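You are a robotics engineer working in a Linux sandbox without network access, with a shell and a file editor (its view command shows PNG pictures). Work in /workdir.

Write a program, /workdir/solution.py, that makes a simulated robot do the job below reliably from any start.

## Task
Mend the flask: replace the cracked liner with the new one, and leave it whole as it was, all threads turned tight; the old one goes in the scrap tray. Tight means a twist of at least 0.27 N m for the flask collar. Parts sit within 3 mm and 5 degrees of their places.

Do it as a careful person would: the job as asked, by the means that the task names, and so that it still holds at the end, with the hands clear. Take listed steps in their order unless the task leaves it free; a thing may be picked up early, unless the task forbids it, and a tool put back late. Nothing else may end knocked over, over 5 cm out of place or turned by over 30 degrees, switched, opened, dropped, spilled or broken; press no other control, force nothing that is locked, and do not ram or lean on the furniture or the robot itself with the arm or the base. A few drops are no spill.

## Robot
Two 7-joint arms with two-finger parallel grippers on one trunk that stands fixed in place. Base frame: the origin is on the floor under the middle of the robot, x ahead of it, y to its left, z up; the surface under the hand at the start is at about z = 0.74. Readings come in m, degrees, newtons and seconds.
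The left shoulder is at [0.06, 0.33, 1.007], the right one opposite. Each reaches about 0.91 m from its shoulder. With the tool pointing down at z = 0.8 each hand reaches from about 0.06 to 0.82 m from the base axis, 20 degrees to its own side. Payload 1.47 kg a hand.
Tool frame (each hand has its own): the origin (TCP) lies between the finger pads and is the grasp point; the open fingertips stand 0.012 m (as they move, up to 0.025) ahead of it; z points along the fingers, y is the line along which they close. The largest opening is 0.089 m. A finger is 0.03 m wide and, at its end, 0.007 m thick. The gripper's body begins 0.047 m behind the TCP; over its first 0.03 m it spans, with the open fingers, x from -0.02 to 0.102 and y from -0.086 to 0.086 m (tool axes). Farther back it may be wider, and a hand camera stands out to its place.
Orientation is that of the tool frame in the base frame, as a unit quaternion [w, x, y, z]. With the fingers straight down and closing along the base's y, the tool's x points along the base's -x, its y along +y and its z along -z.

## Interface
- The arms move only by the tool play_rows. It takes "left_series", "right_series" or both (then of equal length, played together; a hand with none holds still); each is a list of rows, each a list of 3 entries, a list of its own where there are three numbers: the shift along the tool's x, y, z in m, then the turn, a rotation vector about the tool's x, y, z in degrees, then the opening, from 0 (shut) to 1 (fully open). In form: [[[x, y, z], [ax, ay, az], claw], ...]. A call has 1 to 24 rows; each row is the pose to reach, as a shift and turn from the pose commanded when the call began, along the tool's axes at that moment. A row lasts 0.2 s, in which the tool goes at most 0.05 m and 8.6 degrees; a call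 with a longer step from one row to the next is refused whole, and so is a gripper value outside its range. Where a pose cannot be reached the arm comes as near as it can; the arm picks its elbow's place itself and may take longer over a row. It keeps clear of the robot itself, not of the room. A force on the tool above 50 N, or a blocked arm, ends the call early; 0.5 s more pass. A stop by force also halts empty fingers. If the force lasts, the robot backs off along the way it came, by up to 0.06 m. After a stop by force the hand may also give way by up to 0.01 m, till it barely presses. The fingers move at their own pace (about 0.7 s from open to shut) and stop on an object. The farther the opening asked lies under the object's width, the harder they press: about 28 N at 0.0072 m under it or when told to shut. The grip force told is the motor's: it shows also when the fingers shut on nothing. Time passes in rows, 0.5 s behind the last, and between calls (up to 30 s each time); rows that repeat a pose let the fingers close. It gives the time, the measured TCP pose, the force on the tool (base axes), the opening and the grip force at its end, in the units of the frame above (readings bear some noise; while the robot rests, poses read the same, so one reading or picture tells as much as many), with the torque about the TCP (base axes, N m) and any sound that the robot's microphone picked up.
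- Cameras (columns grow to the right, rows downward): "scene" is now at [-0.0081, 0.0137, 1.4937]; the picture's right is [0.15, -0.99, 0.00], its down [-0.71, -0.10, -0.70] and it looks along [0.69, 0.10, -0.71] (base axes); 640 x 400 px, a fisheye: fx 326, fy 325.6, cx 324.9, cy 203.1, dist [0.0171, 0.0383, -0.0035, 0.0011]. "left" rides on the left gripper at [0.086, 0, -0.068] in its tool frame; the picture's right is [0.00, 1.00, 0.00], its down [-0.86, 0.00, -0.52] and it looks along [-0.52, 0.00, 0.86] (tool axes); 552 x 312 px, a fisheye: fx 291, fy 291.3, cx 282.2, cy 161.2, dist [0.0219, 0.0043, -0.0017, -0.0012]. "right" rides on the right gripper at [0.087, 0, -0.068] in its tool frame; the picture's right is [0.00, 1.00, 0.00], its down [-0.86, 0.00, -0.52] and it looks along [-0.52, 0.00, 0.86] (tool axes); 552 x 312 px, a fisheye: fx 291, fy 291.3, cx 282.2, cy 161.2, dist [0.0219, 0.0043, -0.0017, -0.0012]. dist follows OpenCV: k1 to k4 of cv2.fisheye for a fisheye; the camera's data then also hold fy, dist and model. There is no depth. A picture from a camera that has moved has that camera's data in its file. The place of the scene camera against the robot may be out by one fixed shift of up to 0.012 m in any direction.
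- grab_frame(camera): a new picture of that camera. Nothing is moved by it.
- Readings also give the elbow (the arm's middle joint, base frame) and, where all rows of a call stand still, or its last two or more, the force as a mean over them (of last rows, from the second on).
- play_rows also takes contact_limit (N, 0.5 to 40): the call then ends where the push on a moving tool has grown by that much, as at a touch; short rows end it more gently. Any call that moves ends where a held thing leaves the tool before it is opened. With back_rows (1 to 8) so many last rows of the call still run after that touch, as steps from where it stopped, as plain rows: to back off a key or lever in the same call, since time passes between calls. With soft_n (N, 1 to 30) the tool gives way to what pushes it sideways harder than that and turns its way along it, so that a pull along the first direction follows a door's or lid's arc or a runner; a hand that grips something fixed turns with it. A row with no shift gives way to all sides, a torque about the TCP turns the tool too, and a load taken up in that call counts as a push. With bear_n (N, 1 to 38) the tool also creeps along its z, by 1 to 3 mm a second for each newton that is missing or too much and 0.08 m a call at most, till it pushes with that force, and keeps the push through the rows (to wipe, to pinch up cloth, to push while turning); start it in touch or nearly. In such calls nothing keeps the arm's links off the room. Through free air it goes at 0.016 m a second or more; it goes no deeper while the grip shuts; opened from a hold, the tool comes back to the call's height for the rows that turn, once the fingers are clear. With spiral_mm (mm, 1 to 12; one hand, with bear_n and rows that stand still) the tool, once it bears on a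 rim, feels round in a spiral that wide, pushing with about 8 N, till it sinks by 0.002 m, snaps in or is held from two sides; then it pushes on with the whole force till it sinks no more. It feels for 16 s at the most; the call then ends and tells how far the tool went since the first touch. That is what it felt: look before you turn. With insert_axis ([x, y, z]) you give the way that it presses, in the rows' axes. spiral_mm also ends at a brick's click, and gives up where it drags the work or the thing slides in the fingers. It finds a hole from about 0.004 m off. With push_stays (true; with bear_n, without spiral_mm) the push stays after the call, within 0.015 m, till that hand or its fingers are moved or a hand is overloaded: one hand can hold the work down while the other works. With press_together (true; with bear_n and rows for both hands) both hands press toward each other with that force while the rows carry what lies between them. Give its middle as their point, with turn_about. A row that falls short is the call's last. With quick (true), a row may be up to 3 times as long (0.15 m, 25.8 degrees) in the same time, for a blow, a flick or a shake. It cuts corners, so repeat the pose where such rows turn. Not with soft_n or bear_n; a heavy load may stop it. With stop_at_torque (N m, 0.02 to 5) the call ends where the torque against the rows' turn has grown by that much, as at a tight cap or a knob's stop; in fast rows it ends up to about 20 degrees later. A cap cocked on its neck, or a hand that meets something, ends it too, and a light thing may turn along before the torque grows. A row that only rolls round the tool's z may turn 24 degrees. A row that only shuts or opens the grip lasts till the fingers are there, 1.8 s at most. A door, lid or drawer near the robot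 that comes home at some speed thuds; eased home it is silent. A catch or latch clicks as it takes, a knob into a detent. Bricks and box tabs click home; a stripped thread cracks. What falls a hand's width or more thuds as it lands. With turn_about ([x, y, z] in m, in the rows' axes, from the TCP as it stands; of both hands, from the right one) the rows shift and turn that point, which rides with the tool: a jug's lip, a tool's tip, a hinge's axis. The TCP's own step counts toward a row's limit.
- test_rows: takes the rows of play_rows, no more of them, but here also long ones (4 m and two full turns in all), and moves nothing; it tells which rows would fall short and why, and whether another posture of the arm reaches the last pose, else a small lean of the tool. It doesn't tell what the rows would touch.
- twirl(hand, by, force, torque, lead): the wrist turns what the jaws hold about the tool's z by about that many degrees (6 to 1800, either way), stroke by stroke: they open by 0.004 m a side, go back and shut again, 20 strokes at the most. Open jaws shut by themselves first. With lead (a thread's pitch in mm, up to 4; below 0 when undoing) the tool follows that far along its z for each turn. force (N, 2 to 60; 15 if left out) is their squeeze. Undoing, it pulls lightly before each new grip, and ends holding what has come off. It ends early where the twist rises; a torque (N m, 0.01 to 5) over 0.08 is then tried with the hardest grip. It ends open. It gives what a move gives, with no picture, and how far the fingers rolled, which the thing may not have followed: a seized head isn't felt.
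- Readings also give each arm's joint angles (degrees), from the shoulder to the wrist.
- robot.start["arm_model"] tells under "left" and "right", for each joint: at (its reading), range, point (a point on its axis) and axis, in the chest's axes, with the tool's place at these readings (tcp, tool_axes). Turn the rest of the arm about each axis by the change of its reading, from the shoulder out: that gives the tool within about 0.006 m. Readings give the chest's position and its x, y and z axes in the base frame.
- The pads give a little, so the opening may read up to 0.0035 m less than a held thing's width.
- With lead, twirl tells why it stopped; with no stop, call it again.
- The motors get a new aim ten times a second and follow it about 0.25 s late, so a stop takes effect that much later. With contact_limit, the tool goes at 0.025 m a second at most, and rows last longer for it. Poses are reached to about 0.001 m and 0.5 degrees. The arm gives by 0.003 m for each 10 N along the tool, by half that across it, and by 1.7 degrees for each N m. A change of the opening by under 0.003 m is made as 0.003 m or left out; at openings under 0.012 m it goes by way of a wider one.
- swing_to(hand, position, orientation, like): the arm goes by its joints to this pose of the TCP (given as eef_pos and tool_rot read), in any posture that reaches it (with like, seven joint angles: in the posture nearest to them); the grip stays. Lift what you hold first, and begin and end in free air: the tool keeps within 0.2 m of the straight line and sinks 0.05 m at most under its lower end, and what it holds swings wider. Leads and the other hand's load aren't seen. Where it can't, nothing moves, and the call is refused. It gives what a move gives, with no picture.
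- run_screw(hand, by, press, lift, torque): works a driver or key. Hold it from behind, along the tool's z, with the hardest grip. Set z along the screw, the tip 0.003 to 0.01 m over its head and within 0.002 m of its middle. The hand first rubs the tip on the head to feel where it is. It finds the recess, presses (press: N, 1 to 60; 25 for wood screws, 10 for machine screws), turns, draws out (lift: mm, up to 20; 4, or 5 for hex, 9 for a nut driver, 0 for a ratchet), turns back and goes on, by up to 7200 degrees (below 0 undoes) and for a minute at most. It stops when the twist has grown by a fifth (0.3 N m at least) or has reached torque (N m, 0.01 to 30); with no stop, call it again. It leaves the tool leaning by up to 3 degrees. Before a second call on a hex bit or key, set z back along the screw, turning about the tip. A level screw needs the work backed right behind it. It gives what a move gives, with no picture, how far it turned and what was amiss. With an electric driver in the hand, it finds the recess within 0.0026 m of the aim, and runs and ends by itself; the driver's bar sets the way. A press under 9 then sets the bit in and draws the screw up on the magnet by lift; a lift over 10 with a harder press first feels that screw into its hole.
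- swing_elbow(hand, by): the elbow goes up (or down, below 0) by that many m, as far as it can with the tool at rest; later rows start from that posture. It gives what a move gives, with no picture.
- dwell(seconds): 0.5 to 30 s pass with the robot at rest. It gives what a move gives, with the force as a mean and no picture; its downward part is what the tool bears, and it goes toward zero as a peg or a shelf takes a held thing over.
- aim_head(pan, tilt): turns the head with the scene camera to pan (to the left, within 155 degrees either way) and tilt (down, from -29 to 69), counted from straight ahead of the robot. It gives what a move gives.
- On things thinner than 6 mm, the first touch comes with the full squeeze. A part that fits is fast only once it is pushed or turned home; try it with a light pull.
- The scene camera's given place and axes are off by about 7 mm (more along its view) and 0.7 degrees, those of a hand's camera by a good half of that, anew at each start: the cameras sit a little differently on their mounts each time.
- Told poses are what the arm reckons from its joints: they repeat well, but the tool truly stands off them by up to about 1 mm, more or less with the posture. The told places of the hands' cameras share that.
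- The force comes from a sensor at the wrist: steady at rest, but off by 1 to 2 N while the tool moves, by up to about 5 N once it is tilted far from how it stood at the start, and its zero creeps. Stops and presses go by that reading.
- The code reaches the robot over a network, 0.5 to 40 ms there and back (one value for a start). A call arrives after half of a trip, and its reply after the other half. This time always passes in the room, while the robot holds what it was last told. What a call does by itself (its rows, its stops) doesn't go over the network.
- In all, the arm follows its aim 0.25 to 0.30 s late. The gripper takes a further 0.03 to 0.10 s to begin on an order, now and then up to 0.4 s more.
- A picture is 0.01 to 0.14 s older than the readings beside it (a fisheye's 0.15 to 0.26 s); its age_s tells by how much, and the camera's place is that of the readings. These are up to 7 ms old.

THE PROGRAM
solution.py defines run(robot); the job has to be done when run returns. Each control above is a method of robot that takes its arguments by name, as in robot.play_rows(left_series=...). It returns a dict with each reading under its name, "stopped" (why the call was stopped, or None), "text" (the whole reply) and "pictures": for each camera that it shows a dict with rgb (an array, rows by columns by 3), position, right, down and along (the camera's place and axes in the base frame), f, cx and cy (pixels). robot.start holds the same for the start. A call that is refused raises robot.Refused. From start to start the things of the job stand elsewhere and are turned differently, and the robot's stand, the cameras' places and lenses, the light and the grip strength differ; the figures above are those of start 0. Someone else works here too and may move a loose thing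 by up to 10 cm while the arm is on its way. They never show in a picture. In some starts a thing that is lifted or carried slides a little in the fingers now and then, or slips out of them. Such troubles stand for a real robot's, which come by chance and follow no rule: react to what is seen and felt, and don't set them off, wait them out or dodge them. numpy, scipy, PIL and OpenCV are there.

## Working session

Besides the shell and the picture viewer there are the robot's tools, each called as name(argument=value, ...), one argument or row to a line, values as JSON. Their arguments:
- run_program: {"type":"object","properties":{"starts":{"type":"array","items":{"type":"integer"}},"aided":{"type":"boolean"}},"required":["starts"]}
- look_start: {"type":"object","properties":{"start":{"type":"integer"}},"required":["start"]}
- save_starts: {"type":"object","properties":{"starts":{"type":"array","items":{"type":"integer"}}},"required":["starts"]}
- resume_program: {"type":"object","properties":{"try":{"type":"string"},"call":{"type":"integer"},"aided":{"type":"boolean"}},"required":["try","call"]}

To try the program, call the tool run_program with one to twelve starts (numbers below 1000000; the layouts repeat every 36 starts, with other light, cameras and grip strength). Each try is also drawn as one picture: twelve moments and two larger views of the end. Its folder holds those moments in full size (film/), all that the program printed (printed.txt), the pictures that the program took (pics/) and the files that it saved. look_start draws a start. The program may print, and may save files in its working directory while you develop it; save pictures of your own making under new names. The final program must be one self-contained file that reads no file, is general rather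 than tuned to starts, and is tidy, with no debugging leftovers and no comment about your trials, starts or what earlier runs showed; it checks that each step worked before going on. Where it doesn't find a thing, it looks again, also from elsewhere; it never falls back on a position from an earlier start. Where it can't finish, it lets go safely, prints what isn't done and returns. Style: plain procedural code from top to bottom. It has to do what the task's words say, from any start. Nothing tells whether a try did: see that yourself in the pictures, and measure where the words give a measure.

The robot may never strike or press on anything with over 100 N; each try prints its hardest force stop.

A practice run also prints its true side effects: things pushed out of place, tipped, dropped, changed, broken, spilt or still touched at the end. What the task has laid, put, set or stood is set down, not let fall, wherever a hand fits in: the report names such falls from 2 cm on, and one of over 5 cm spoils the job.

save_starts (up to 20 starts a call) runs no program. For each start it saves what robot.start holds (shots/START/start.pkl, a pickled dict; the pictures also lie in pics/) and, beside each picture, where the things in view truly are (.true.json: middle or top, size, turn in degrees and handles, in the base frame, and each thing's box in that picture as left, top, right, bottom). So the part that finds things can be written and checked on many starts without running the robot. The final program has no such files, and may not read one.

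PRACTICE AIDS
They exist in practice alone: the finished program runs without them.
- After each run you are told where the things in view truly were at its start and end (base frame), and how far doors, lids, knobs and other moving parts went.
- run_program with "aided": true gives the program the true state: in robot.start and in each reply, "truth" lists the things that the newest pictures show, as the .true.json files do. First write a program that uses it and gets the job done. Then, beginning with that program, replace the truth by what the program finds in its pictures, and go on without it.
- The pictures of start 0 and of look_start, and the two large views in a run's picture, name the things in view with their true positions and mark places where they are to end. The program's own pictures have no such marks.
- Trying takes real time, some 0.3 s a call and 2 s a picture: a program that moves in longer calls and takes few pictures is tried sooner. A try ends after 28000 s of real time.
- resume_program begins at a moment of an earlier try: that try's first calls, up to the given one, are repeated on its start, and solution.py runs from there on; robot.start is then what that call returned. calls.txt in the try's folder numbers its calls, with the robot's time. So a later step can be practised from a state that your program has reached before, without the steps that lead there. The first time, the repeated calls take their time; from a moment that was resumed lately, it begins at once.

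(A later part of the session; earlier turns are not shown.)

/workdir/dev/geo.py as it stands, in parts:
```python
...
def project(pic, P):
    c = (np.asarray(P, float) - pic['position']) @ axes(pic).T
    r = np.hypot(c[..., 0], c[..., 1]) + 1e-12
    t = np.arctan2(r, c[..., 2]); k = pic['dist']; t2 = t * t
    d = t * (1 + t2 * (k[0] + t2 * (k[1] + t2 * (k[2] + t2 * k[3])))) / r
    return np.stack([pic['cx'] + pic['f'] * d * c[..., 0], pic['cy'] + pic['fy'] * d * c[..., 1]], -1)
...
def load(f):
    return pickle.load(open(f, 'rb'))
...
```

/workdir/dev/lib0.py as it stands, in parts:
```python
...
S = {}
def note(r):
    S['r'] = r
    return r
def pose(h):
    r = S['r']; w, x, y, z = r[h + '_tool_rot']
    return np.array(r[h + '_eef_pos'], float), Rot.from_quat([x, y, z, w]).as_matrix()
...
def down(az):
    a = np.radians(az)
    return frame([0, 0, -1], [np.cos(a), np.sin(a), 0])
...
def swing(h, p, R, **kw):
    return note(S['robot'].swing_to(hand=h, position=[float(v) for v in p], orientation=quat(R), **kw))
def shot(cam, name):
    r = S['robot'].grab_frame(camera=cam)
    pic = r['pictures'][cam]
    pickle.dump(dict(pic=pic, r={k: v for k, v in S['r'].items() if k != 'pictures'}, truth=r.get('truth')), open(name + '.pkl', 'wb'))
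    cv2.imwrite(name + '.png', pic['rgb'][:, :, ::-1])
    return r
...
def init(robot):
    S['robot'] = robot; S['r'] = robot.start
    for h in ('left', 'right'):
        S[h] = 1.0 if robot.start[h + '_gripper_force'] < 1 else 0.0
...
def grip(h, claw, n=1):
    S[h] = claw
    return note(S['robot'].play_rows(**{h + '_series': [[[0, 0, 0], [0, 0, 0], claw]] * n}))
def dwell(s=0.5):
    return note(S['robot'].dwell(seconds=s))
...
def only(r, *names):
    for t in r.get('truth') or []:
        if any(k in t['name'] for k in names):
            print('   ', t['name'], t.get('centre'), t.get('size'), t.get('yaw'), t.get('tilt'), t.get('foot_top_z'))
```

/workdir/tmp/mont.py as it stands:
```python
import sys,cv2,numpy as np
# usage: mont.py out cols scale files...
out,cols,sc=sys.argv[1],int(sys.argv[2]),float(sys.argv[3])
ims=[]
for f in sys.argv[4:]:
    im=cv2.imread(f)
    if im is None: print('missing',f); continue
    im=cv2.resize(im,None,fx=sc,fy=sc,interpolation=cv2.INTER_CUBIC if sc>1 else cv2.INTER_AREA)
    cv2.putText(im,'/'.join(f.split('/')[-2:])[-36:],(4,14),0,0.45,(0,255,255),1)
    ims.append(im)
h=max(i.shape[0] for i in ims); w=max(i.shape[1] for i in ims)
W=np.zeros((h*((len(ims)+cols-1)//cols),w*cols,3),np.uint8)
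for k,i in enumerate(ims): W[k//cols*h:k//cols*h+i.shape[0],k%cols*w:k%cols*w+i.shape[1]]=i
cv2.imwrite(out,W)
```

run_program(
  starts=[0,4,15,51],
  aided=true,
)

```text
start 0: the program ran to its end; ended at 13 s after 8 calls; force stops 0; side effects: none; picture: runs/013_start0/film.png
truly, at the start (base frame, m): flask shell middle [0.606, 0.082, 0.808], turned -101.0 degrees; new liner middle [0.713, 0.392, 0.838], turned 49.0 degrees; flask cup middle [0.602, 0.06, 0.939], turned -101.0 degrees; flask collar middle [0.602, 0.06, 0.898], turned -101.0 degrees; scrap tray top [0.67, -0.165, 0.744], turned -97.0 degrees; soap bar middle [0.44, -0.31, 0.751], turned -97.0 degrees
truly, at the end (base frame, m): flask shell middle [0.606, 0.082, 0.808], turned -101.0 degrees; new liner middle [0.713, 0.392, 0.838], turned 49.0 degrees; flask cup middle [0.602, 0.06, 0.939], turned -101.0 degrees; flask collar middle [0.602, 0.06, 0.898], turned -101.0 degrees; scrap tray top [0.67, -0.165, 0.744], turned -97.0 degrees; soap bar middle [0.44, -0.31, 0.751], turned -97.0 degrees; scrap tray middle [0.67, -0.165, 0.755], turned -97.0 degrees; flask board middle [0.626, 0.314, 0.754], turned -75.0 degrees; brass frog middle [0.58, -0.43, 0.776], turned -93.0 degrees
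[-16.0, -25.5, 6.9, 127.8, 10.1, 47.9, -13.6] [45.9, -33.7, -16.8, 162.0, 11.7, -9.5, -20.9]

start 4: the program ran to its end; ended at 14 s after 8 calls; force stops 0; side effects: none; picture: runs/013_start4/film.png
truly, at the start (base frame, m): flask shell middle [0.629, 0.249, 0.808], turned -126.0 degrees; new liner middle [0.816, 0.528, 0.838], turned -114.0 degrees; flask cup middle [0.616, 0.232, 0.939], turned -126.0 degrees; flask collar middle [0.616, 0.232, 0.898], turned -126.0 degrees; scrap tray top [0.587, 0.036, 0.744], turned -75.0 degrees; soap bar middle [0.49, -0.16, 0.751], turned -97.0 degrees; scrap tray middle [0.587, 0.036, 0.755], turned -75.0 degrees
truly, at the end (base frame, m): flask shell middle [0.629, 0.249, 0.808], turned -126.0 degrees; new liner middle [0.816, 0.528, 0.838], turned -114.0 degrees; flask cup middle [0.616, 0.232, 0.939], turned -126.0 degrees; flask collar middle [0.616, 0.232, 0.898], turned -126.0 degrees; scrap tray top [0.587, 0.036, 0.744], turned -75.0 degrees; soap bar middle [0.49, -0.16, 0.751], turned -97.0 degrees; brass frog middle [0.63, -0.28, 0.776], turned -93.0 degrees; scrap tray middle [0.587, 0.036, 0.755], turned -75.0 degrees; flask board middle [0.703, 0.518, 0.754], turned -105.0 degrees
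[-16.2, -25.3, 7.1, 127.4, 9.9, 48.4, -13.6] [46.1, -33.7, -17.8, 162.2, 9.0, -9.8, -19.4]

start 15: the program ran to its end; ended at 13 s after 8 calls; force stops 0; side effects: none; picture: runs/013_start15/film.png
truly, at the start (base frame, m): flask shell middle [0.5, 0.05, 0.808], turned -123.0 degrees; new liner middle [0.887, 0.343, 0.772], turned 97.0 degrees; flask cup middle [0.488, 0.032, 0.939], turned -123.0 degrees; flask collar middle [0.488, 0.032, 0.898], turned -123.0 degrees; scrap tray top [0.573, -0.223, 0.744], turned -64.0 degrees; soap bar middle [0.39, -0.36, 0.751], turned -97.0 degrees; scrap tray middle [0.573, -0.223, 0.755], turned -64.0 degrees
truly, at the end (base frame, m): flask shell middle [0.5, 0.05, 0.808], turned -123.0 degrees; new liner middle [0.887, 0.343, 0.772], turned 97.0 degrees; flask cup middle [0.488, 0.032, 0.939], turned -123.0 degrees; flask collar middle [0.488, 0.032, 0.898], turned -123.0 degrees; scrap tray top [0.573, -0.223, 0.744], turned -64.0 degrees; scrap tray middle [0.573, -0.223, 0.755], turned -64.0 degrees; soap bar middle [0.39, -0.36, 0.751], turned -97.0 degrees; flask board middle [0.628, 0.299, 0.754], turned -85.0 degrees
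[-15.9, -25.3, 6.8, 127.4, 9.9, 48.5, -13.8] [46.1, -33.7, -17.5, 162.3, 9.7, -9.8, -19.5]

start 51: the program ran to its end; ended at 13 s after 8 calls; force stops 0; side effects: none; picture: runs/013_start51/film.png
truly, at the start (base frame, m): flask shell middle [0.5, 0.05, 0.808], turned -123.0 degrees; new liner middle [0.887, 0.343, 0.772], turned 97.0 degrees; flask cup middle [0.488, 0.032, 0.939], turned -123.0 degrees; flask collar middle [0.488, 0.032, 0.898], turned -123.0 degrees; scrap tray top [0.573, -0.223, 0.744], turned -64.0 degrees
truly, at the end (base frame, m): flask shell middle [0.5, 0.05, 0.808], turned -123.0 degrees; new liner middle [0.887, 0.343, 0.772], turned 97.0 degrees; flask cup middle [0.488, 0.032, 0.939], turned -123.0 degrees; flask collar middle [0.488, 0.032, 0.898], turned -123.0 degrees; scrap tray top [0.573, -0.223, 0.744], turned -64.0 degrees; scrap tray middle [0.573, -0.223, 0.755], turned -64.0 degrees; soap bar middle [0.39, -0.36, 0.751], turned -97.0 degrees; flask board middle [0.628, 0.299, 0.754], turned -85.0 degrees
[-16.0, -25.4, 6.8, 127.5, 10.1, 48.4, -14.1] [46.0, -33.7, -18.0, 162.1, 8.0, -9.5, -18.5]
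```

```bash
cd /workdir/runs; python3 ../tmp/mont.py ../tmp/m.png 3 1.0 013_start{0,4,15}/{s1,l1,r1}.png
```

```text
(no output)
```

View /workdir/tmp/m.png

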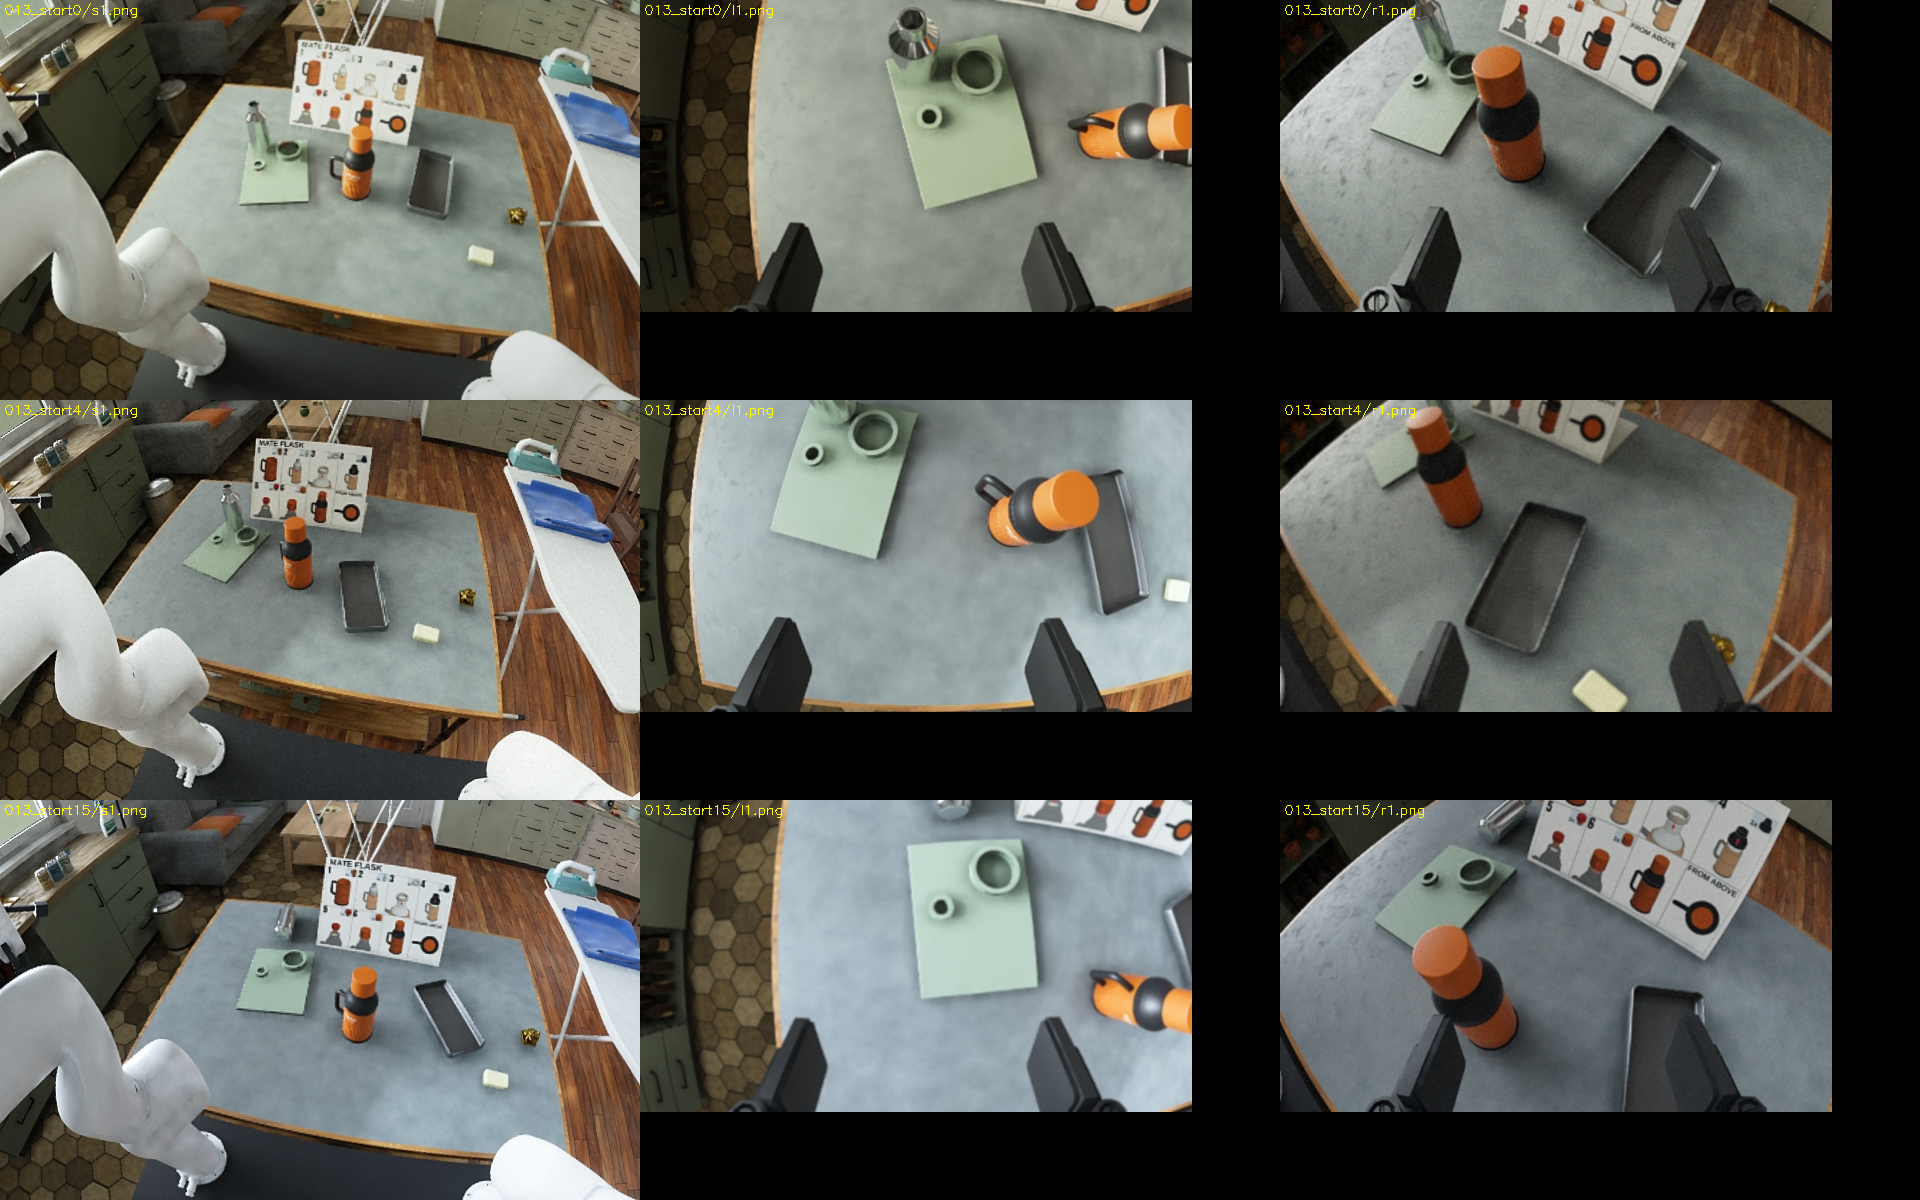

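run_program(
  starts=[37,38,39,41,42,43,44,45,46,47,48,49],
  aided=true,
)

```text
start 37: the program ran to its end; ended at 13 s after 8 calls; force stops 0; side effects: none; picture: runs/014_start37/film.png
truly, at the start (base frame, m): flask shell middle [0.653, 0.039, 0.808], turned -85.0 degrees; new liner middle [0.677, 0.31, 0.838], turned 166.0 degrees; flask cup middle [0.655, 0.017, 0.939], turned -85.0 degrees; flask collar middle [0.655, 0.017, 0.898], turned -85.0 degrees; scrap tray top [0.698, -0.137, 0.744], turned -80.0 degrees
truly, at the end (base frame, m): flask shell middle [0.653, 0.039, 0.808], turned -85.0 degrees; new liner middle [0.677, 0.31, 0.838], turned 166.0 degrees; flask cup middle [0.655, 0.017, 0.939], turned -85.0 degrees; flask collar middle [0.655, 0.017, 0.898], turned -85.0 degrees; scrap tray top [0.698, -0.137, 0.744], turned -80.0 degrees; soap bar middle [0.49, -0.31, 0.751], turned -97.0 degrees; scrap tray middle [0.698, -0.137, 0.755], turned -80.0 degrees; flask board middle [0.71, 0.37, 0.754], turned -80.0 degrees
[-16.1, -25.2, 7.0, 127.2, 9.6, 48.5, -13.4] [46.1, -33.6, -16.5, 162.2, 13.0, -10.0, -21.9]

start 38: the program ran to its end; ended at 13 s after 8 calls; force stops 0; side effects: none; picture: runs/014_start38/film.png
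truly, at the start (base frame, m): flask shell middle [0.654, 0.138, 0.808], turned -61.0 degrees; new liner middle [0.608, 0.406, 0.838], turned 52.0 degrees; flask cup middle [0.664, 0.118, 0.939], turned -61.0 degrees; flask collar middle [0.664, 0.118, 0.898], turned -61.0 degrees; scrap tray top [0.667, -0.138, 0.744], turned -75.0 degrees
truly, at the end (base frame, m): flask shell middle [0.654, 0.138, 0.808], turned -61.0 degrees; new liner middle [0.608, 0.406, 0.838], turned 52.0 degrees; flask cup middle [0.664, 0.118, 0.939], turned -61.0 degrees; flask collar middle [0.664, 0.118, 0.898], turned -61.0 degrees; scrap tray top [0.667, -0.138, 0.744], turned -75.0 degrees; soap bar middle [0.44, -0.26, 0.751], turned -97.0 degrees; scrap tray middle [0.667, -0.138, 0.755], turned -75.0 degrees; flask board middle [0.606, 0.41, 0.754], turned -88.0 degrees; brass frog middle [0.58, -0.38, 0.776], turned -93.0 degrees
[-16.2, -25.4, 7.0, 127.5, 9.9, 48.4, -13.9] [45.6, -33.6, -17.5, 162.2, 7.7, -9.6, -17.9]

start 39: the program ran to its end; ended at 13 s after 8 calls; force stops 0; side effects: none; picture: runs/014_start39/film.png
truly, at the start (base frame, m): flask shell middle [0.6, 0.036, 0.808], turned -151.0 degrees; new liner middle [0.687, 0.377, 0.838], turned -154.0 degrees; flask cup middle [0.581, 0.026, 0.939], turned -151.0 degrees; flask collar middle [0.581, 0.026, 0.898], turned -151.0 degrees; scrap tray top [0.577, -0.194, 0.744], turned -97.0 degrees; soap bar middle [0.39, -0.31, 0.751], turned -97.0 degrees; scrap tray middle [0.577, -0.194, 0.755], turned -97.0 degrees
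truly, at the end (base frame, m): flask shell middle [0.6, 0.036, 0.808], turned -151.0 degrees; new liner middle [0.687, 0.377, 0.838], turned -154.0 degrees; flask cup middle [0.581, 0.026, 0.939], turned -151.0 degrees; flask collar middle [0.581, 0.026, 0.898], turned -151.0 degrees; scrap tray top [0.577, -0.194, 0.744], turned -97.0 degrees; scrap tray middle [0.577, -0.194, 0.755], turned -97.0 degrees; soap bar middle [0.39, -0.31, 0.751], turned -97.0 degrees; flask board middle [0.571, 0.344, 0.754], turned -88.0 degrees; brass frog middle [0.53, -0.43, 0.776], turned -93.0 degrees
[-16.0, -25.4, 6.9, 127.6, 10.0, 48.2, -13.6] [46.2, -33.5, -17.6, 162.2, 9.6, -10.1, -19.5]

start 41: the program ran to its end; ended at 14 s after 8 calls; force stops 0; side effects: none; picture: runs/014_start41/film.png
truly, at the start (base frame, m): flask shell middle [0.649, 0.169, 0.808], turned -70.0 degrees; new liner middle [0.757, 0.448, 0.838], turned -160.0 degrees; flask cup middle [0.656, 0.149, 0.939], turned -70.0 degrees; flask collar middle [0.656, 0.149, 0.898], turned -70.0 degrees; scrap tray top [0.698, -0.091, 0.744], turned -73.0 degrees; soap bar middle [0.49, -0.21, 0.751], turned -97.0 degrees
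truly, at the end (base frame, m): flask shell middle [0.649, 0.169, 0.808], turned -70.0 degrees; new liner middle [0.757, 0.448, 0.838], turned -160.0 degrees; flask cup middle [0.656, 0.149, 0.939], turned -70.0 degrees; flask collar middle [0.656, 0.149, 0.898], turned -70.0 degrees; scrap tray top [0.698, -0.091, 0.744], turned -73.0 degrees; soap bar middle [0.49, -0.21, 0.751], turned -97.0 degrees; brass frog middle [0.63, -0.33, 0.776], turned -93.0 degrees; scrap tray middle [0.698, -0.091, 0.755], turned -73.0 degrees; flask board middle [0.66, 0.446, 0.754], turned -110.0 degrees
[-15.8, -25.3, 6.6, 127.5, 10.1, 48.5, -13.9] [45.3, -33.7, -17.2, 162.3, 7.8, -9.6, -18.0]

start 42: the program ran to its end; ended at 13 s after 8 calls; force stops 0; side effects: none; picture: runs/014_start42/film.png
truly, at the start (base frame, m): flask shell middle [0.534, 0.023, 0.808], turned -32.0 degrees; new liner middle [0.669, 0.311, 0.838], turned -155.0 degrees; flask cup middle [0.553, 0.011, 0.939], turned -32.0 degrees; flask collar middle [0.553, 0.011, 0.898], turned -32.0 degrees; scrap tray top [0.568, -0.153, 0.744], turned -77.0 degrees
truly, at the end (base frame, m): flask shell middle [0.534, 0.023, 0.808], turned -32.0 degrees; new liner middle [0.669, 0.311, 0.838], turned -155.0 degrees; flask cup middle [0.553, 0.011, 0.939], turned -32.0 degrees; flask collar middle [0.553, 0.011, 0.898], turned -32.0 degrees; scrap tray top [0.568, -0.153, 0.744], turned -77.0 degrees; scrap tray middle [0.568, -0.153, 0.755], turned -77.0 degrees; soap bar middle [0.39, -0.36, 0.751], turned -97.0 degrees; flask board middle [0.57, 0.255, 0.754], turned -79.0 degrees
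[-16.0, -25.3, 7.0, 127.3, 9.6, 48.5, -13.4] [45.6, -33.6, -18.1, 162.4, 5.7, -10.0, -16.7]

start 43: the program ran to its end; ended at 13 s after 8 calls; force stops 0; side effects: none; picture: runs/014_start43/film.png
truly, at the start (base frame, m): flask shell middle [0.519, 0.125, 0.808], turned -128.0 degrees; new liner middle [0.658, 0.298, 0.838], turned -89.0 degrees; flask cup middle [0.506, 0.108, 0.939], turned -128.0 degrees; flask collar middle [0.506, 0.108, 0.898], turned -128.0 degrees; scrap tray top [0.534, -0.109, 0.744], turned -66.0 degrees; scrap tray middle [0.534, -0.109, 0.755], turned -66.0 degrees
truly, at the end (base frame, m): flask shell middle [0.519, 0.125, 0.808], turned -128.0 degrees; new liner middle [0.658, 0.298, 0.838], turned -89.0 degrees; flask cup middle [0.506, 0.108, 0.939], turned -128.0 degrees; flask collar middle [0.506, 0.108, 0.898], turned -128.0 degrees; scrap tray top [0.534, -0.109, 0.744], turned -66.0 degrees; scrap tray middle [0.534, -0.109, 0.755], turned -66.0 degrees; soap bar middle [0.39, -0.31, 0.751], turned -97.0 degrees; flask board middle [0.588, 0.337, 0.754], turned -89.0 degrees; brass frog middle [0.53, -0.43, 0.776], turned -93.0 degrees
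[-16.3, -25.3, 7.0, 127.4, 10.2, 48.5, -13.8] [45.7, -33.6, -18.1, 162.3, 5.9, -9.8, -16.4]

start 44: the program ran to its end; ended at 14 s after 8 calls; force stops 0; side effects: none; picture: runs/014_start44/film.png
truly, at the start (base frame, m): flask shell middle [0.638, 0.159, 0.808], turned -120.0 degrees; new liner middle [0.558, 0.418, 0.838], turned -58.0 degrees; flask cup middle [0.627, 0.14, 0.939], turned -120.0 degrees; flask collar middle [0.627, 0.14, 0.898], turned -120.0 degrees; scrap tray top [0.568, -0.064, 0.744], turned -117.0 degrees
truly, at the end (base frame, m): flask shell middle [0.638, 0.159, 0.808], turned -120.0 degrees; new liner middle [0.558, 0.418, 0.838], turned -58.0 degrees; flask cup middle [0.627, 0.14, 0.939], turned -120.0 degrees; flask collar middle [0.627, 0.14, 0.898], turned -120.0 degrees; scrap tray top [0.568, -0.064, 0.744], turned -117.0 degrees; scrap tray middle [0.568, -0.064, 0.755], turned -117.0 degrees; soap bar middle [0.44, -0.26, 0.751], turned -97.0 degrees; flask board middle [0.559, 0.41, 0.754], turned -105.0 degrees; brass frog middle [0.58, -0.38, 0.776], turned -93.0 degrees
[-16.1, -25.4, 7.1, 127.5, 9.8, 48.2, -13.5] [45.5, -33.5, -16.6, 162.1, 10.6, -9.6, -19.9]

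start 45: the program ran to its end; ended at 13 s after 8 calls; force stops 0; side effects: none; picture: runs/014_start45/film.png
truly, at the start (base frame, m): flask shell middle [0.539, 0.069, 0.808], turned -93.0 degrees; new liner middle [0.5, 0.298, 0.838], turned 6.0 degrees; flask cup middle [0.538, 0.047, 0.939], turned -93.0 degrees; flask collar middle [0.538, 0.047, 0.898], turned -93.0 degrees; scrap tray top [0.501, -0.096, 0.744], turned -82.0 degrees; soap bar middle [0.39, -0.31, 0.751], turned -97.0 degrees; scrap tray middle [0.501, -0.096, 0.755], turned -82.0 degrees
truly, at the end (base frame, m): flask shell middle [0.539, 0.069, 0.808], turned -93.0 degrees; new liner middle [0.5, 0.298, 0.838], turned 6.0 degrees; flask cup middle [0.538, 0.047, 0.939], turned -93.0 degrees; flask collar middle [0.538, 0.047, 0.898], turned -93.0 degrees; scrap tray top [0.501, -0.096, 0.744], turned -82.0 degrees; scrap tray middle [0.501, -0.096, 0.755], turned -82.0 degrees; soap bar middle [0.39, -0.31, 0.751], turned -97.0 degrees; flask board middle [0.517, 0.365, 0.754], turned -65.0 degrees; brass frog middle [0.53, -0.43, 0.776], turned -93.0 degrees
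[-15.7, -25.3, 6.6, 127.4, 9.9, 48.5, -13.6] [45.6, -33.5, -17.4, 162.1, 8.2, -9.7, -18.2]

start 46: the program ran to its end; ended at 13 s after 8 calls; force stops 0; side effects: none; picture: runs/014_start46/film.png
truly, at the start (base frame, m): flask shell middle [0.627, 0.155, 0.808], turned -126.0 degrees; new liner middle [0.499, 0.483, 0.838], turned 28.0 degrees; flask cup middle [0.614, 0.137, 0.939], turned -126.0 degrees; flask collar middle [0.614, 0.137, 0.898], turned -126.0 degrees; scrap tray top [0.535, -0.019, 0.744], turned -99.0 degrees; soap bar middle [0.39, -0.16, 0.751], turned -97.0 degrees; scrap tray middle [0.535, -0.019, 0.755], turned -99.0 degrees; brass frog middle [0.53, -0.28, 0.776], turned -93.0 degrees
truly, at the end (base frame, m): flask shell middle [0.627, 0.155, 0.808], turned -126.0 degrees; new liner middle [0.499, 0.483, 0.838], turned 28.0 degrees; flask cup middle [0.614, 0.137, 0.939], turned -126.0 degrees; flask collar middle [0.614, 0.137, 0.898], turned -126.0 degrees; scrap tray top [0.535, -0.019, 0.744], turned -99.0 degrees; soap bar middle [0.39, -0.16, 0.751], turned -97.0 degrees; brass frog middle [0.53, -0.28, 0.776], turned -93.0 degrees; scrap tray middle [0.535, -0.019, 0.755], turned -99.0 degrees; flask board middle [0.495, 0.504, 0.754], turned -75.0 degrees
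[-15.9, -25.3, 6.8, 127.5, 9.9, 48.3, -13.7] [45.6, -33.5, -18.1, 162.2, 5.4, -9.7, -16.2]

start 47: the program ran to its end; ended at 13 s after 8 calls; force stops 0; side effects: none; picture: runs/014_start47/film.png
truly, at the start (base frame, m): flask shell middle [0.617, 0.12, 0.808], turned -77.0 degrees; new liner middle [0.497, 0.365, 0.838], turned -14.0 degrees; flask cup middle [0.622, 0.098, 0.939], turned -77.0 degrees; flask collar middle [0.622, 0.098, 0.898], turned -77.0 degrees; scrap tray top [0.55, -0.109, 0.744], turned -106.0 degrees; flask board middle [0.519, 0.383, 0.754], turned -86.0 degrees; soap bar middle [0.39, -0.26, 0.751], turned -97.0 degrees; scrap tray middle [0.55, -0.109, 0.755], turned -106.0 degrees
truly, at the end (base frame, m): flask shell middle [0.617, 0.12, 0.808], turned -77.0 degrees; new liner middle [0.497, 0.365, 0.838], turned -14.0 degrees; flask cup middle [0.622, 0.098, 0.939], turned -77.0 degrees; flask collar middle [0.622, 0.098, 0.898], turned -77.0 degrees; scrap tray top [0.55, -0.109, 0.744], turned -106.0 degrees; scrap tray middle [0.55, -0.109, 0.755], turned -106.0 degrees; soap bar middle [0.39, -0.26, 0.751], turned -97.0 degrees; flask board middle [0.519, 0.383, 0.754], turned -86.0 degrees; brass frog middle [0.53, -0.38, 0.776], turned -93.0 degrees
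[-15.9, -25.3, 6.9, 127.4, 9.7, 48.5, -13.5] [45.9, -33.5, -18.6, 162.2, 5.3, -9.9, -16.3]

start 48: the program ran to its end; ended at 13 s after 8 calls; force stops 0; side effects: none; picture: runs/014_start48/film.png
truly, at the start (base frame, m): flask shell middle [0.692, 0.185, 0.808], turned -94.0 degrees; new liner middle [0.597, 0.414, 0.838], turned -137.0 degrees; flask cup middle [0.691, 0.163, 0.939], turned -94.0 degrees; flask collar middle [0.691, 0.163, 0.898], turned -94.0 degrees; scrap tray top [0.656, -0.063, 0.744], turned -117.0 degrees; soap bar middle [0.44, -0.21, 0.751], turned -97.0 degrees
truly, at the end (base frame, m): flask shell middle [0.692, 0.185, 0.808], turned -94.0 degrees; new liner middle [0.597, 0.414, 0.838], turned -137.0 degrees; flask cup middle [0.691, 0.163, 0.939], turned -94.0 degrees; flask collar middle [0.691, 0.163, 0.898], turned -94.0 degrees; scrap tray top [0.656, -0.063, 0.744], turned -117.0 degrees; soap bar middle [0.44, -0.21, 0.751], turned -97.0 degrees; brass frog middle [0.58, -0.33, 0.776], turned -93.0 degrees; scrap tray middle [0.656, -0.063, 0.755], turned -117.0 degrees; flask board middle [0.623, 0.449, 0.754], turned -104.0 degrees
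[-16.0, -25.3, 6.8, 127.5, 10.2, 48.3, -14.0] [46.5, -33.7, -17.7, 162.1, 10.6, -9.9, -20.4]

start 49: the program ran to its end; ended at 13 s after 8 calls; force stops 0; side effects: none; picture: runs/014_start49/film.png
truly, at the start (base frame, m): flask shell middle [0.728, 0.243, 0.808], turned -93.0 degrees; new liner middle [0.65, 0.457, 0.838], turned -121.0 degrees; flask cup middle [0.727, 0.222, 0.939], turned -93.0 degrees; flask collar middle [0.727, 0.222, 0.898], turned -93.0 degrees; scrap tray top [0.572, -0.01, 0.744], turned -58.0 degrees; soap bar middle [0.49, -0.21, 0.751], turned -97.0 degrees; scrap tray middle [0.572, -0.01, 0.755], turned -58.0 degrees
truly, at the end (base frame, m): flask shell middle [0.728, 0.243, 0.808], turned -93.0 degrees; new liner middle [0.65, 0.457, 0.838], turned -121.0 degrees; flask cup middle [0.727, 0.222, 0.939], turned -93.0 degrees; flask collar middle [0.727, 0.222, 0.898], turned -93.0 degrees; scrap tray top [0.572, -0.01, 0.744], turned -58.0 degrees; soap bar middle [0.49, -0.21, 0.751], turned -97.0 degrees; scrap tray middle [0.572, -0.01, 0.755], turned -58.0 degrees; brass frog middle [0.63, -0.33, 0.776], turned -93.0 degrees; flask board middle [0.703, 0.481, 0.754], turned -115.0 degrees
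[-15.8, -25.3, 6.7, 127.5, 10.0, 48.4, -13.9] [45.7, -33.6, -16.9, 162.1, 10.2, -9.6, -19.8]
```

```bash
cd /workdir
cat > tmp/a.py <<'E'
import sys,glob; sys.path.insert(0,'/workdir/dev')
from geo import *
ims=[]
for f in sorted(glob.glob('runs/01[34]_start*/s1.pkl')):
    d=load(f); res=0.0035
    x=np.arange(1.1,0.1,-res); y=np.arange(0.85,-0.55,-res)
    P=np.stack(np.broadcast_arrays(x[:,None],y[None,:],0.74),-1)
    uv=project(d['pic'],P).astype(np.float32)
    im=cv2.remap(d['pic']['rgb'][:,:,::-1],uv[...,0],uv[...,1],cv2.INTER_LINEAR)
    for k in np.arange(0.2,1.1,0.1): im[int((1.1-k)/res),::5]=(0,255,0) if abs(k-.4)>.01 else (0,0,255)
    for k in np.arange(-0.5,0.85,0.1): im[::5,int((0.85-k)/res)]=(0,255,0) if abs(k)>.01 else (0,0,255)
    cv2.putText(im,f.split('/')[1],(4,14),0,0.45,(0,255,255),1); ims.append(im)
cv2.imwrite('tmp/m.png',np.vstack([np.hstack(ims[i:i+4]) for i in range(0,16,4)]))
E
python3 tmp/a.py
```

```text
(no output)
```

View /workdir/tmp/m.png

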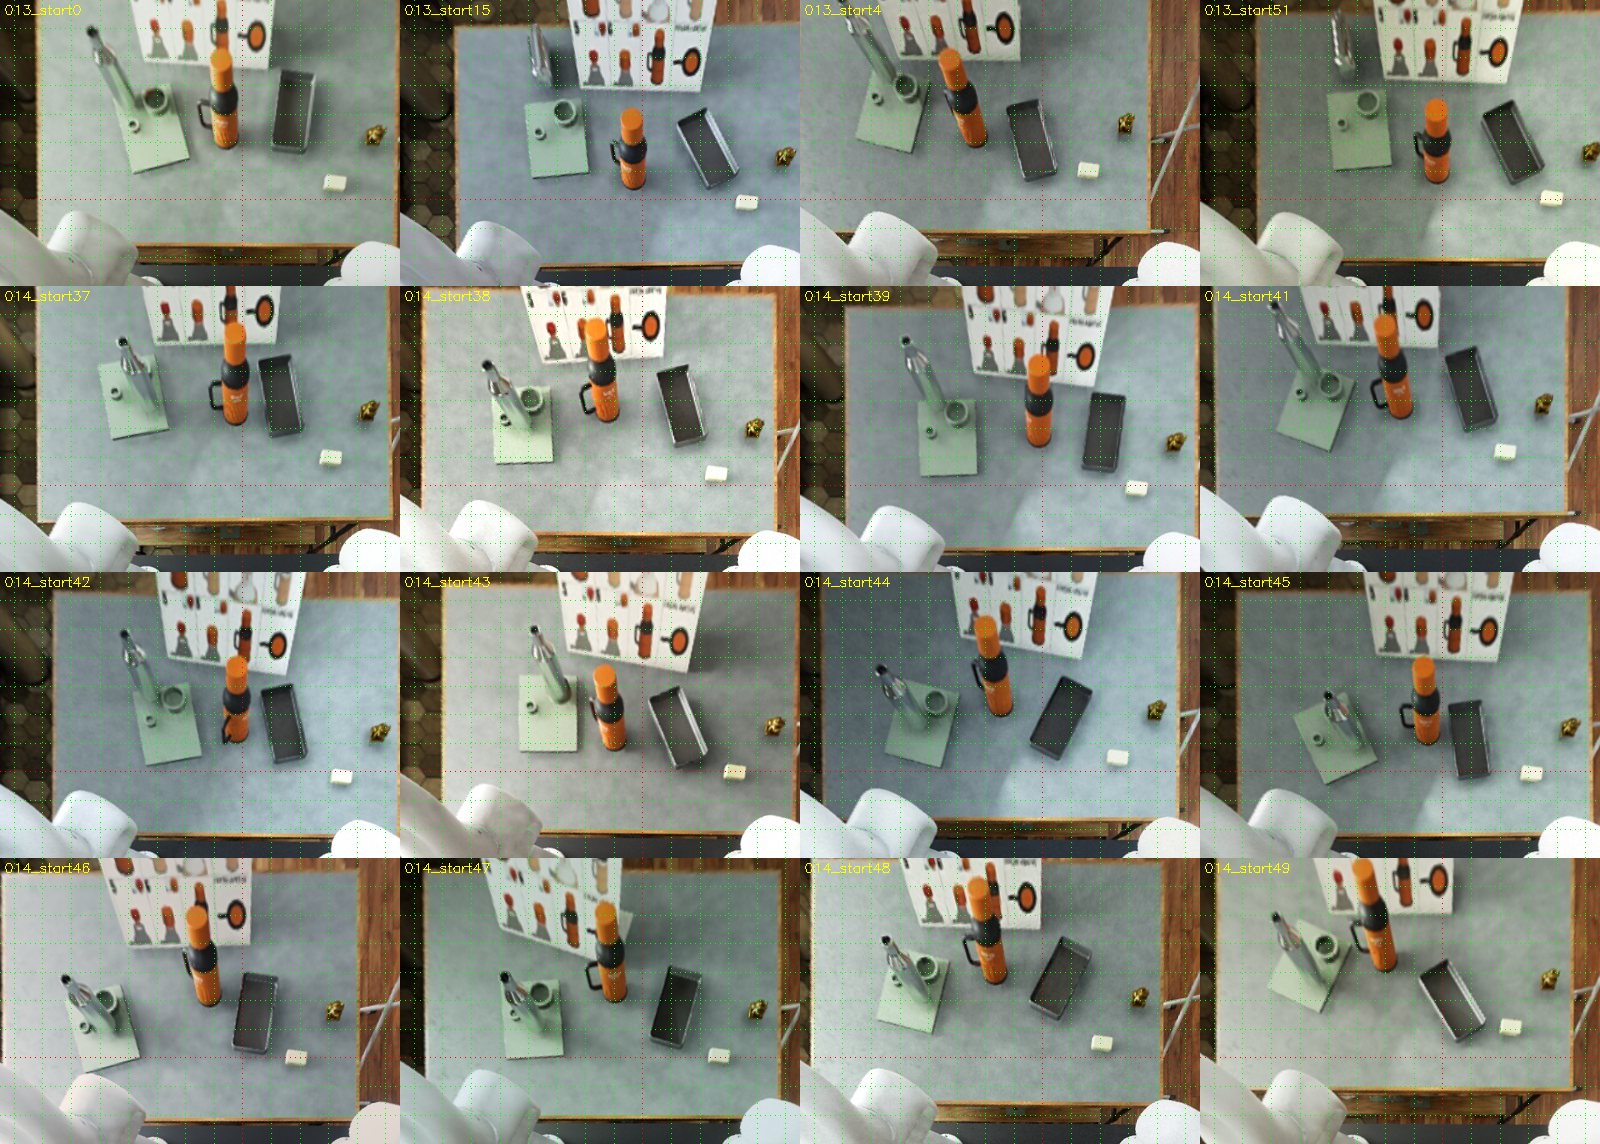

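```bash
cd /workdir
cat >> dev/lib0.py <<'E'
AIM = {}
def go(h, p, R=None, claw=None, step=0.04, astep=7.5, hold=0, **kw):
    p0, R0 = AIM[h]; p = np.array(p, float)
    if R is None: R = R0
    if claw is None: claw = S[h]
    S[h] = claw
    rv = Rot.from_matrix(R0.T @ R).as_rotvec(degrees=True); d = R0.T @ (p - p0)
    n = int(max(1, np.ceil(np.linalg.norm(d) / step - 1e-6), np.ceil(np.linalg.norm(rv) / astep)))
    m = min(n, 24 - hold)
    rows = [[(d * k / n).tolist(), (rv * k / n).tolist(), claw] for k in range(1, m + 1)]
    r = note(S['robot'].play_rows(**{h + '_series': rows + [rows[-1]] * hold}, **kw))
    if r['stopped']:
        f = (pose(h)[0] - p0) @ (p - p0) / max((p - p0) @ (p - p0), 1e-12)
    else: f = m / n
    AIM[h] = (p0 + f * (p - p0), R0 @ Rot.from_rotvec(rv * f, degrees=True).as_matrix())
    if m < n and not r['stopped']: return go(h, p, R, claw, step, astep, hold, **kw)
    return r
def sw(h, p, R, like):
    swing(h, p, R, like=like); AIM[h] = (np.array(p, float), R)
def err(h):
    p, R = pose(h)
    return np.round((p - AIM[h][0]) * 1000, 1), np.round(Rot.from_matrix(R @ AIM[h][1].T).as_rotvec(degrees=True), 2)
def fs(tag=''):
    r = S['r']
    x = [l[:90] for l in r['text'].split('\n') if not l.startswith(('t:', 'left', 'right', 'chest', 'head pan'))]
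    print(tag, 'L', r['left_eef_pos'], 'F', r['left_force'], 'Tz', r['left_wrist_torque'][2], 'w', r['left_gripper_width'], r['left_gripper_force'], '| R', r['right_eef_pos'][2], r['right_force'][2], x or '')
E
cat > dev/e10.py <<'E'
def run(robot):
    init(robot)
    Z = np.array([0, 0, 1.0]); W = np.array([0.459, 0.0807, 0])
    AIM['left'] = pose('left'); AIM['right'] = pose('right')
    go('left', W + Z * 0.94); go('left', W + Z * 0.92, step=0.001, contact_limit=4); fs('liner down')
    grip('left', 0.8); go('left', W + Z * 1.0)
    sw('left', W + Z * 0.99, down(250), [40, -10, -10, 110, 0, 70, -80]); print(S['r']['left_joint angles'], err('left'))
    for d in ([0.05, 0, 0], [0, 0.05, 0], [0, 0, 0.05], [-0.05, 0, 0], [0.002, 0, 0]):
        go('left', W + Z * 0.99 + d); go('left', W + Z * 0.99); a = err('left'); dwell(); print(d, a, err('left'))
    P = np.array([0.382, 0.179, 0])
    go('left', P + Z * 0.99); go('left', P + Z * 0.80, down(200), claw=0.62); go('left', P + Z * 0.7655, contact_limit=4); fs('at ring')
    for w in (0.0435, 0.042, 0.040, 0.037):
        grip('left', 0.05 / 0.0889); grip('left', w / 0.0889); dwell(); fs('ask %.4f' % w)
    grip('left', 0.05 / 0.0889); grip('left', 0.042 / 0.0889); dwell()
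    go('left', P + Z * 0.80); fs(); only(shot('left', 'l1'), 'seal')
    go('left', P + Z * 0.99); go('left', W + Z * 0.99); go('left', W + Z * 0.957, hold=2); only(shot('left', 'l2'), 'seal', 'crack'); print(err('left'))
    go('left', W + Z * 0.925, step=0.0015, contact_limit=2); fs('ring down'); only(shot('left', 'l3'), 'seal')
    grip('left', 0.7); go('left', W + Z * 0.98); only(shot('left', 'l4'), 'seal', 'crack')
    C = np.array([0.421, 0.28, 0])
    go('left', W + Z * 1.0); go('left', C + Z * 1.0, down(230)); go('left', C + Z * 0.818); grip('left', 0); fs('collar')
    go('left', C + Z * 1.03); go('left', W + Z * 1.03); go('left', W + Z * 0.97, contact_limit=4); fs()
    go('left', W + Z * 0.94, step=0.001, contact_limit=4); fs('collar down'); only(shot('left', 'l5'), 'collar', 'shell', 'seal', 'crack')
E
cat dev/lib0.py dev/e10.py > solution.py; tail -1 runs/012_start0/calls.txt
```

```text
163 265.0 s grab_frame
```

resume_program(
  try="012_start0",
  call=163,
  aided=true,
)

```text
start 0: the program ran to its end; ended at 341 s after 58 calls; force stops 0; side effects: wj shell is still touched; wj collar is still touched; picture: runs/015_start0/film.png
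truly, at the start (base frame, m): flask shell middle [0.606, 0.082, 0.808], turned -101.0 degrees; new liner middle [0.713, 0.392, 0.838], turned 49.0 degrees; flask cup middle [0.602, 0.06, 0.939], turned -101.0 degrees; flask collar middle [0.602, 0.06, 0.898], turned -101.0 degrees; scrap tray top [0.67, -0.165, 0.744], turned -97.0 degrees; soap bar middle [0.44, -0.31, 0.751], turned -97.0 degrees
truly, at the end (base frame, m): flask shell middle [0.464, 0.102, 0.808], turned -102.0 degrees; new liner middle [0.713, 0.392, 0.838], turned 49.0 degrees; neck seal middle [0.382, 0.179, 0.746], turned -105.0 degrees; stopper middle [0.54, 0.32, 0.768], turned -102.0 degrees; flask cup middle [0.545, 0.248, 0.772], turned -101.0 degrees; flask collar middle [0.46, 0.081, 0.914], turned 72.0 degrees; cracked liner middle [0.46, 0.08, 0.837], turned -102.0 degrees; scrap tray top [0.67, -0.165, 0.744], turned -97.0 degrees; flask board middle [0.626, 0.314, 0.754], turned -75.0 degrees; scrap tray middle [0.67, -0.165, 0.755], turned -97.0 degrees; soap bar middle [0.44, -0.31, 0.751], turned -97.0 degrees
, 0. ]), array([0.09, 0.07, 0.05]))
[0, 0.05, 0] (array([0.2, 0.4, 0.4]), array([0.09, 0.07, 0.05])) (array([0.1, 0.3, 0.3]), array([0.09, 0.07, 0.05]))
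[0, 0, 0.05] (array([0.4, 0.2, 0.5]), array([0.09, 0.07, 0.05])) (array([0.4, 0.3, 0.6]), array([0.09, 0.07, 0.05]))
[-0.05, 0, 0] (array([ 0.5, -0.2,  0.6]), array([0.03, 0.16, 0.05])) (array([ 0. , -0.2,  0.4]), array([0.03, 0.16, 0.05]))
[0.002, 0, 0] (array([-0.1, -0.1,  0.3]), array([0.03, 0.16, 0.05])) (array([0. , 0.1, 0.2]), array([0.03, 0.16, 0.05]))
at ring L [0.3822, 0.1791, 0.7747] F [-0.8, 1.5, 1.8] Tz 0.01 w 0.0556 0.3 | R 0.8199 -3.0 ['stopped in row 1 (left hand): the force on the tool changed by as much as was asked (hand ']
ask 0.0435 L [0.3822, 0.1788, 0.7748] F [-0.1, -0.1, 0.7] Tz 0.0 w 0.0437 0.1 | R 0.82 -2.7 
ask 0.0420 L [0.3826, 0.1788, 0.7754] F [-0.6, -0.3, 2.0] Tz -0.01 w 0.0416 0.5 | R 0.82 -2.8 
ask 0.0400 L [0.3833, 0.1787, 0.7758] F [-0.6, 0.8, 4.6] Tz -0.01 w 0.0395 0.4 | R 0.82 -2.7 
ask 0.0370 L [0.3834, 0.1786, 0.7762] F [0.1, -0.8, 1.1] Tz -0.01 w 0.0364 0.1 | R 0.82 -2.8 
 L [0.3825, 0.1788, 0.8006] F [-0.1, -0.4, -0.1] Tz 0.0 w 0.0416 0.0 | R 0.82 -3.2 
    neck seal [0.382, 0.179, 0.746] [0.045, 0.043, 0.012] -105.0 0 [0.74, 0.752]
    neck seal [0.382, 0.179, 0.746] [0.045, 0.043, 0.012] -105.0 0 [0.74, 0.752]
    cracked liner [0.46, 0.08, 0.837] [0.066, 0.066, 0.178] -103.0 0 [0.748, 0.927]
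(array([ 0. , -0.1,  0. ]), array([ 0.13, -0.09,  0.04]))
ring down L [0.4592, 0.0807, 0.9251] F [-0.1, 0.1, -0.4] Tz 0.02 w 0.0416 0.0 | R 0.82 -2.8 
    neck seal [0.382, 0.179, 0.746] [0.045, 0.043, 0.012] -105.0 0 [0.74, 0.752]
    neck seal [0.382, 0.179, 0.746] [0.045, 0.043, 0.012] -105.0 0 [0.74, 0.752]
    cracked liner [0.46, 0.08, 0.837] [0.066, 0.066, 0.178] -103.0 0 [0.748, 0.927]
collar L [0.421, 0.2799, 0.818] F [-0.1, -0.3, -0.5] Tz -0.01 w 0.0486 28.0 | R 0.82 -3.0 
 L [0.4593, 0.0816, 0.9703] F [-0.5, -0.1, -0.6] Tz 0.01 w 0.0483 27.1 | R 0.8199 -2.6 
collar down L [0.4592, 0.081, 0.9566] F [-0.3, 0.1, 0.4] Tz 0.0 w 0.0483 26.4 | R 0.8199 -3.0 ['stopped in row 18 (left hand): the force on the tool changed by as much as was asked; the ']
    flask shell [0.464, 0.102, 0.808] [0.13, 0.086, 0.136] -102.0 0 [0.74, 0.877]
    neck seal [0.382, 0.179, 0.746] [0.045, 0.043, 0.012] -105.0 0 [0.74, 0.752]
    flask collar [0.46, 0.081, 0.914] [0.083, 0.082, 0.072] 72.0 0 [0.878, 0.95]
    cracked liner [0.46, 0.08, 0.837] [0.066, 0.066, 0.178] -102.0 0 [0.748, 0.927]
```

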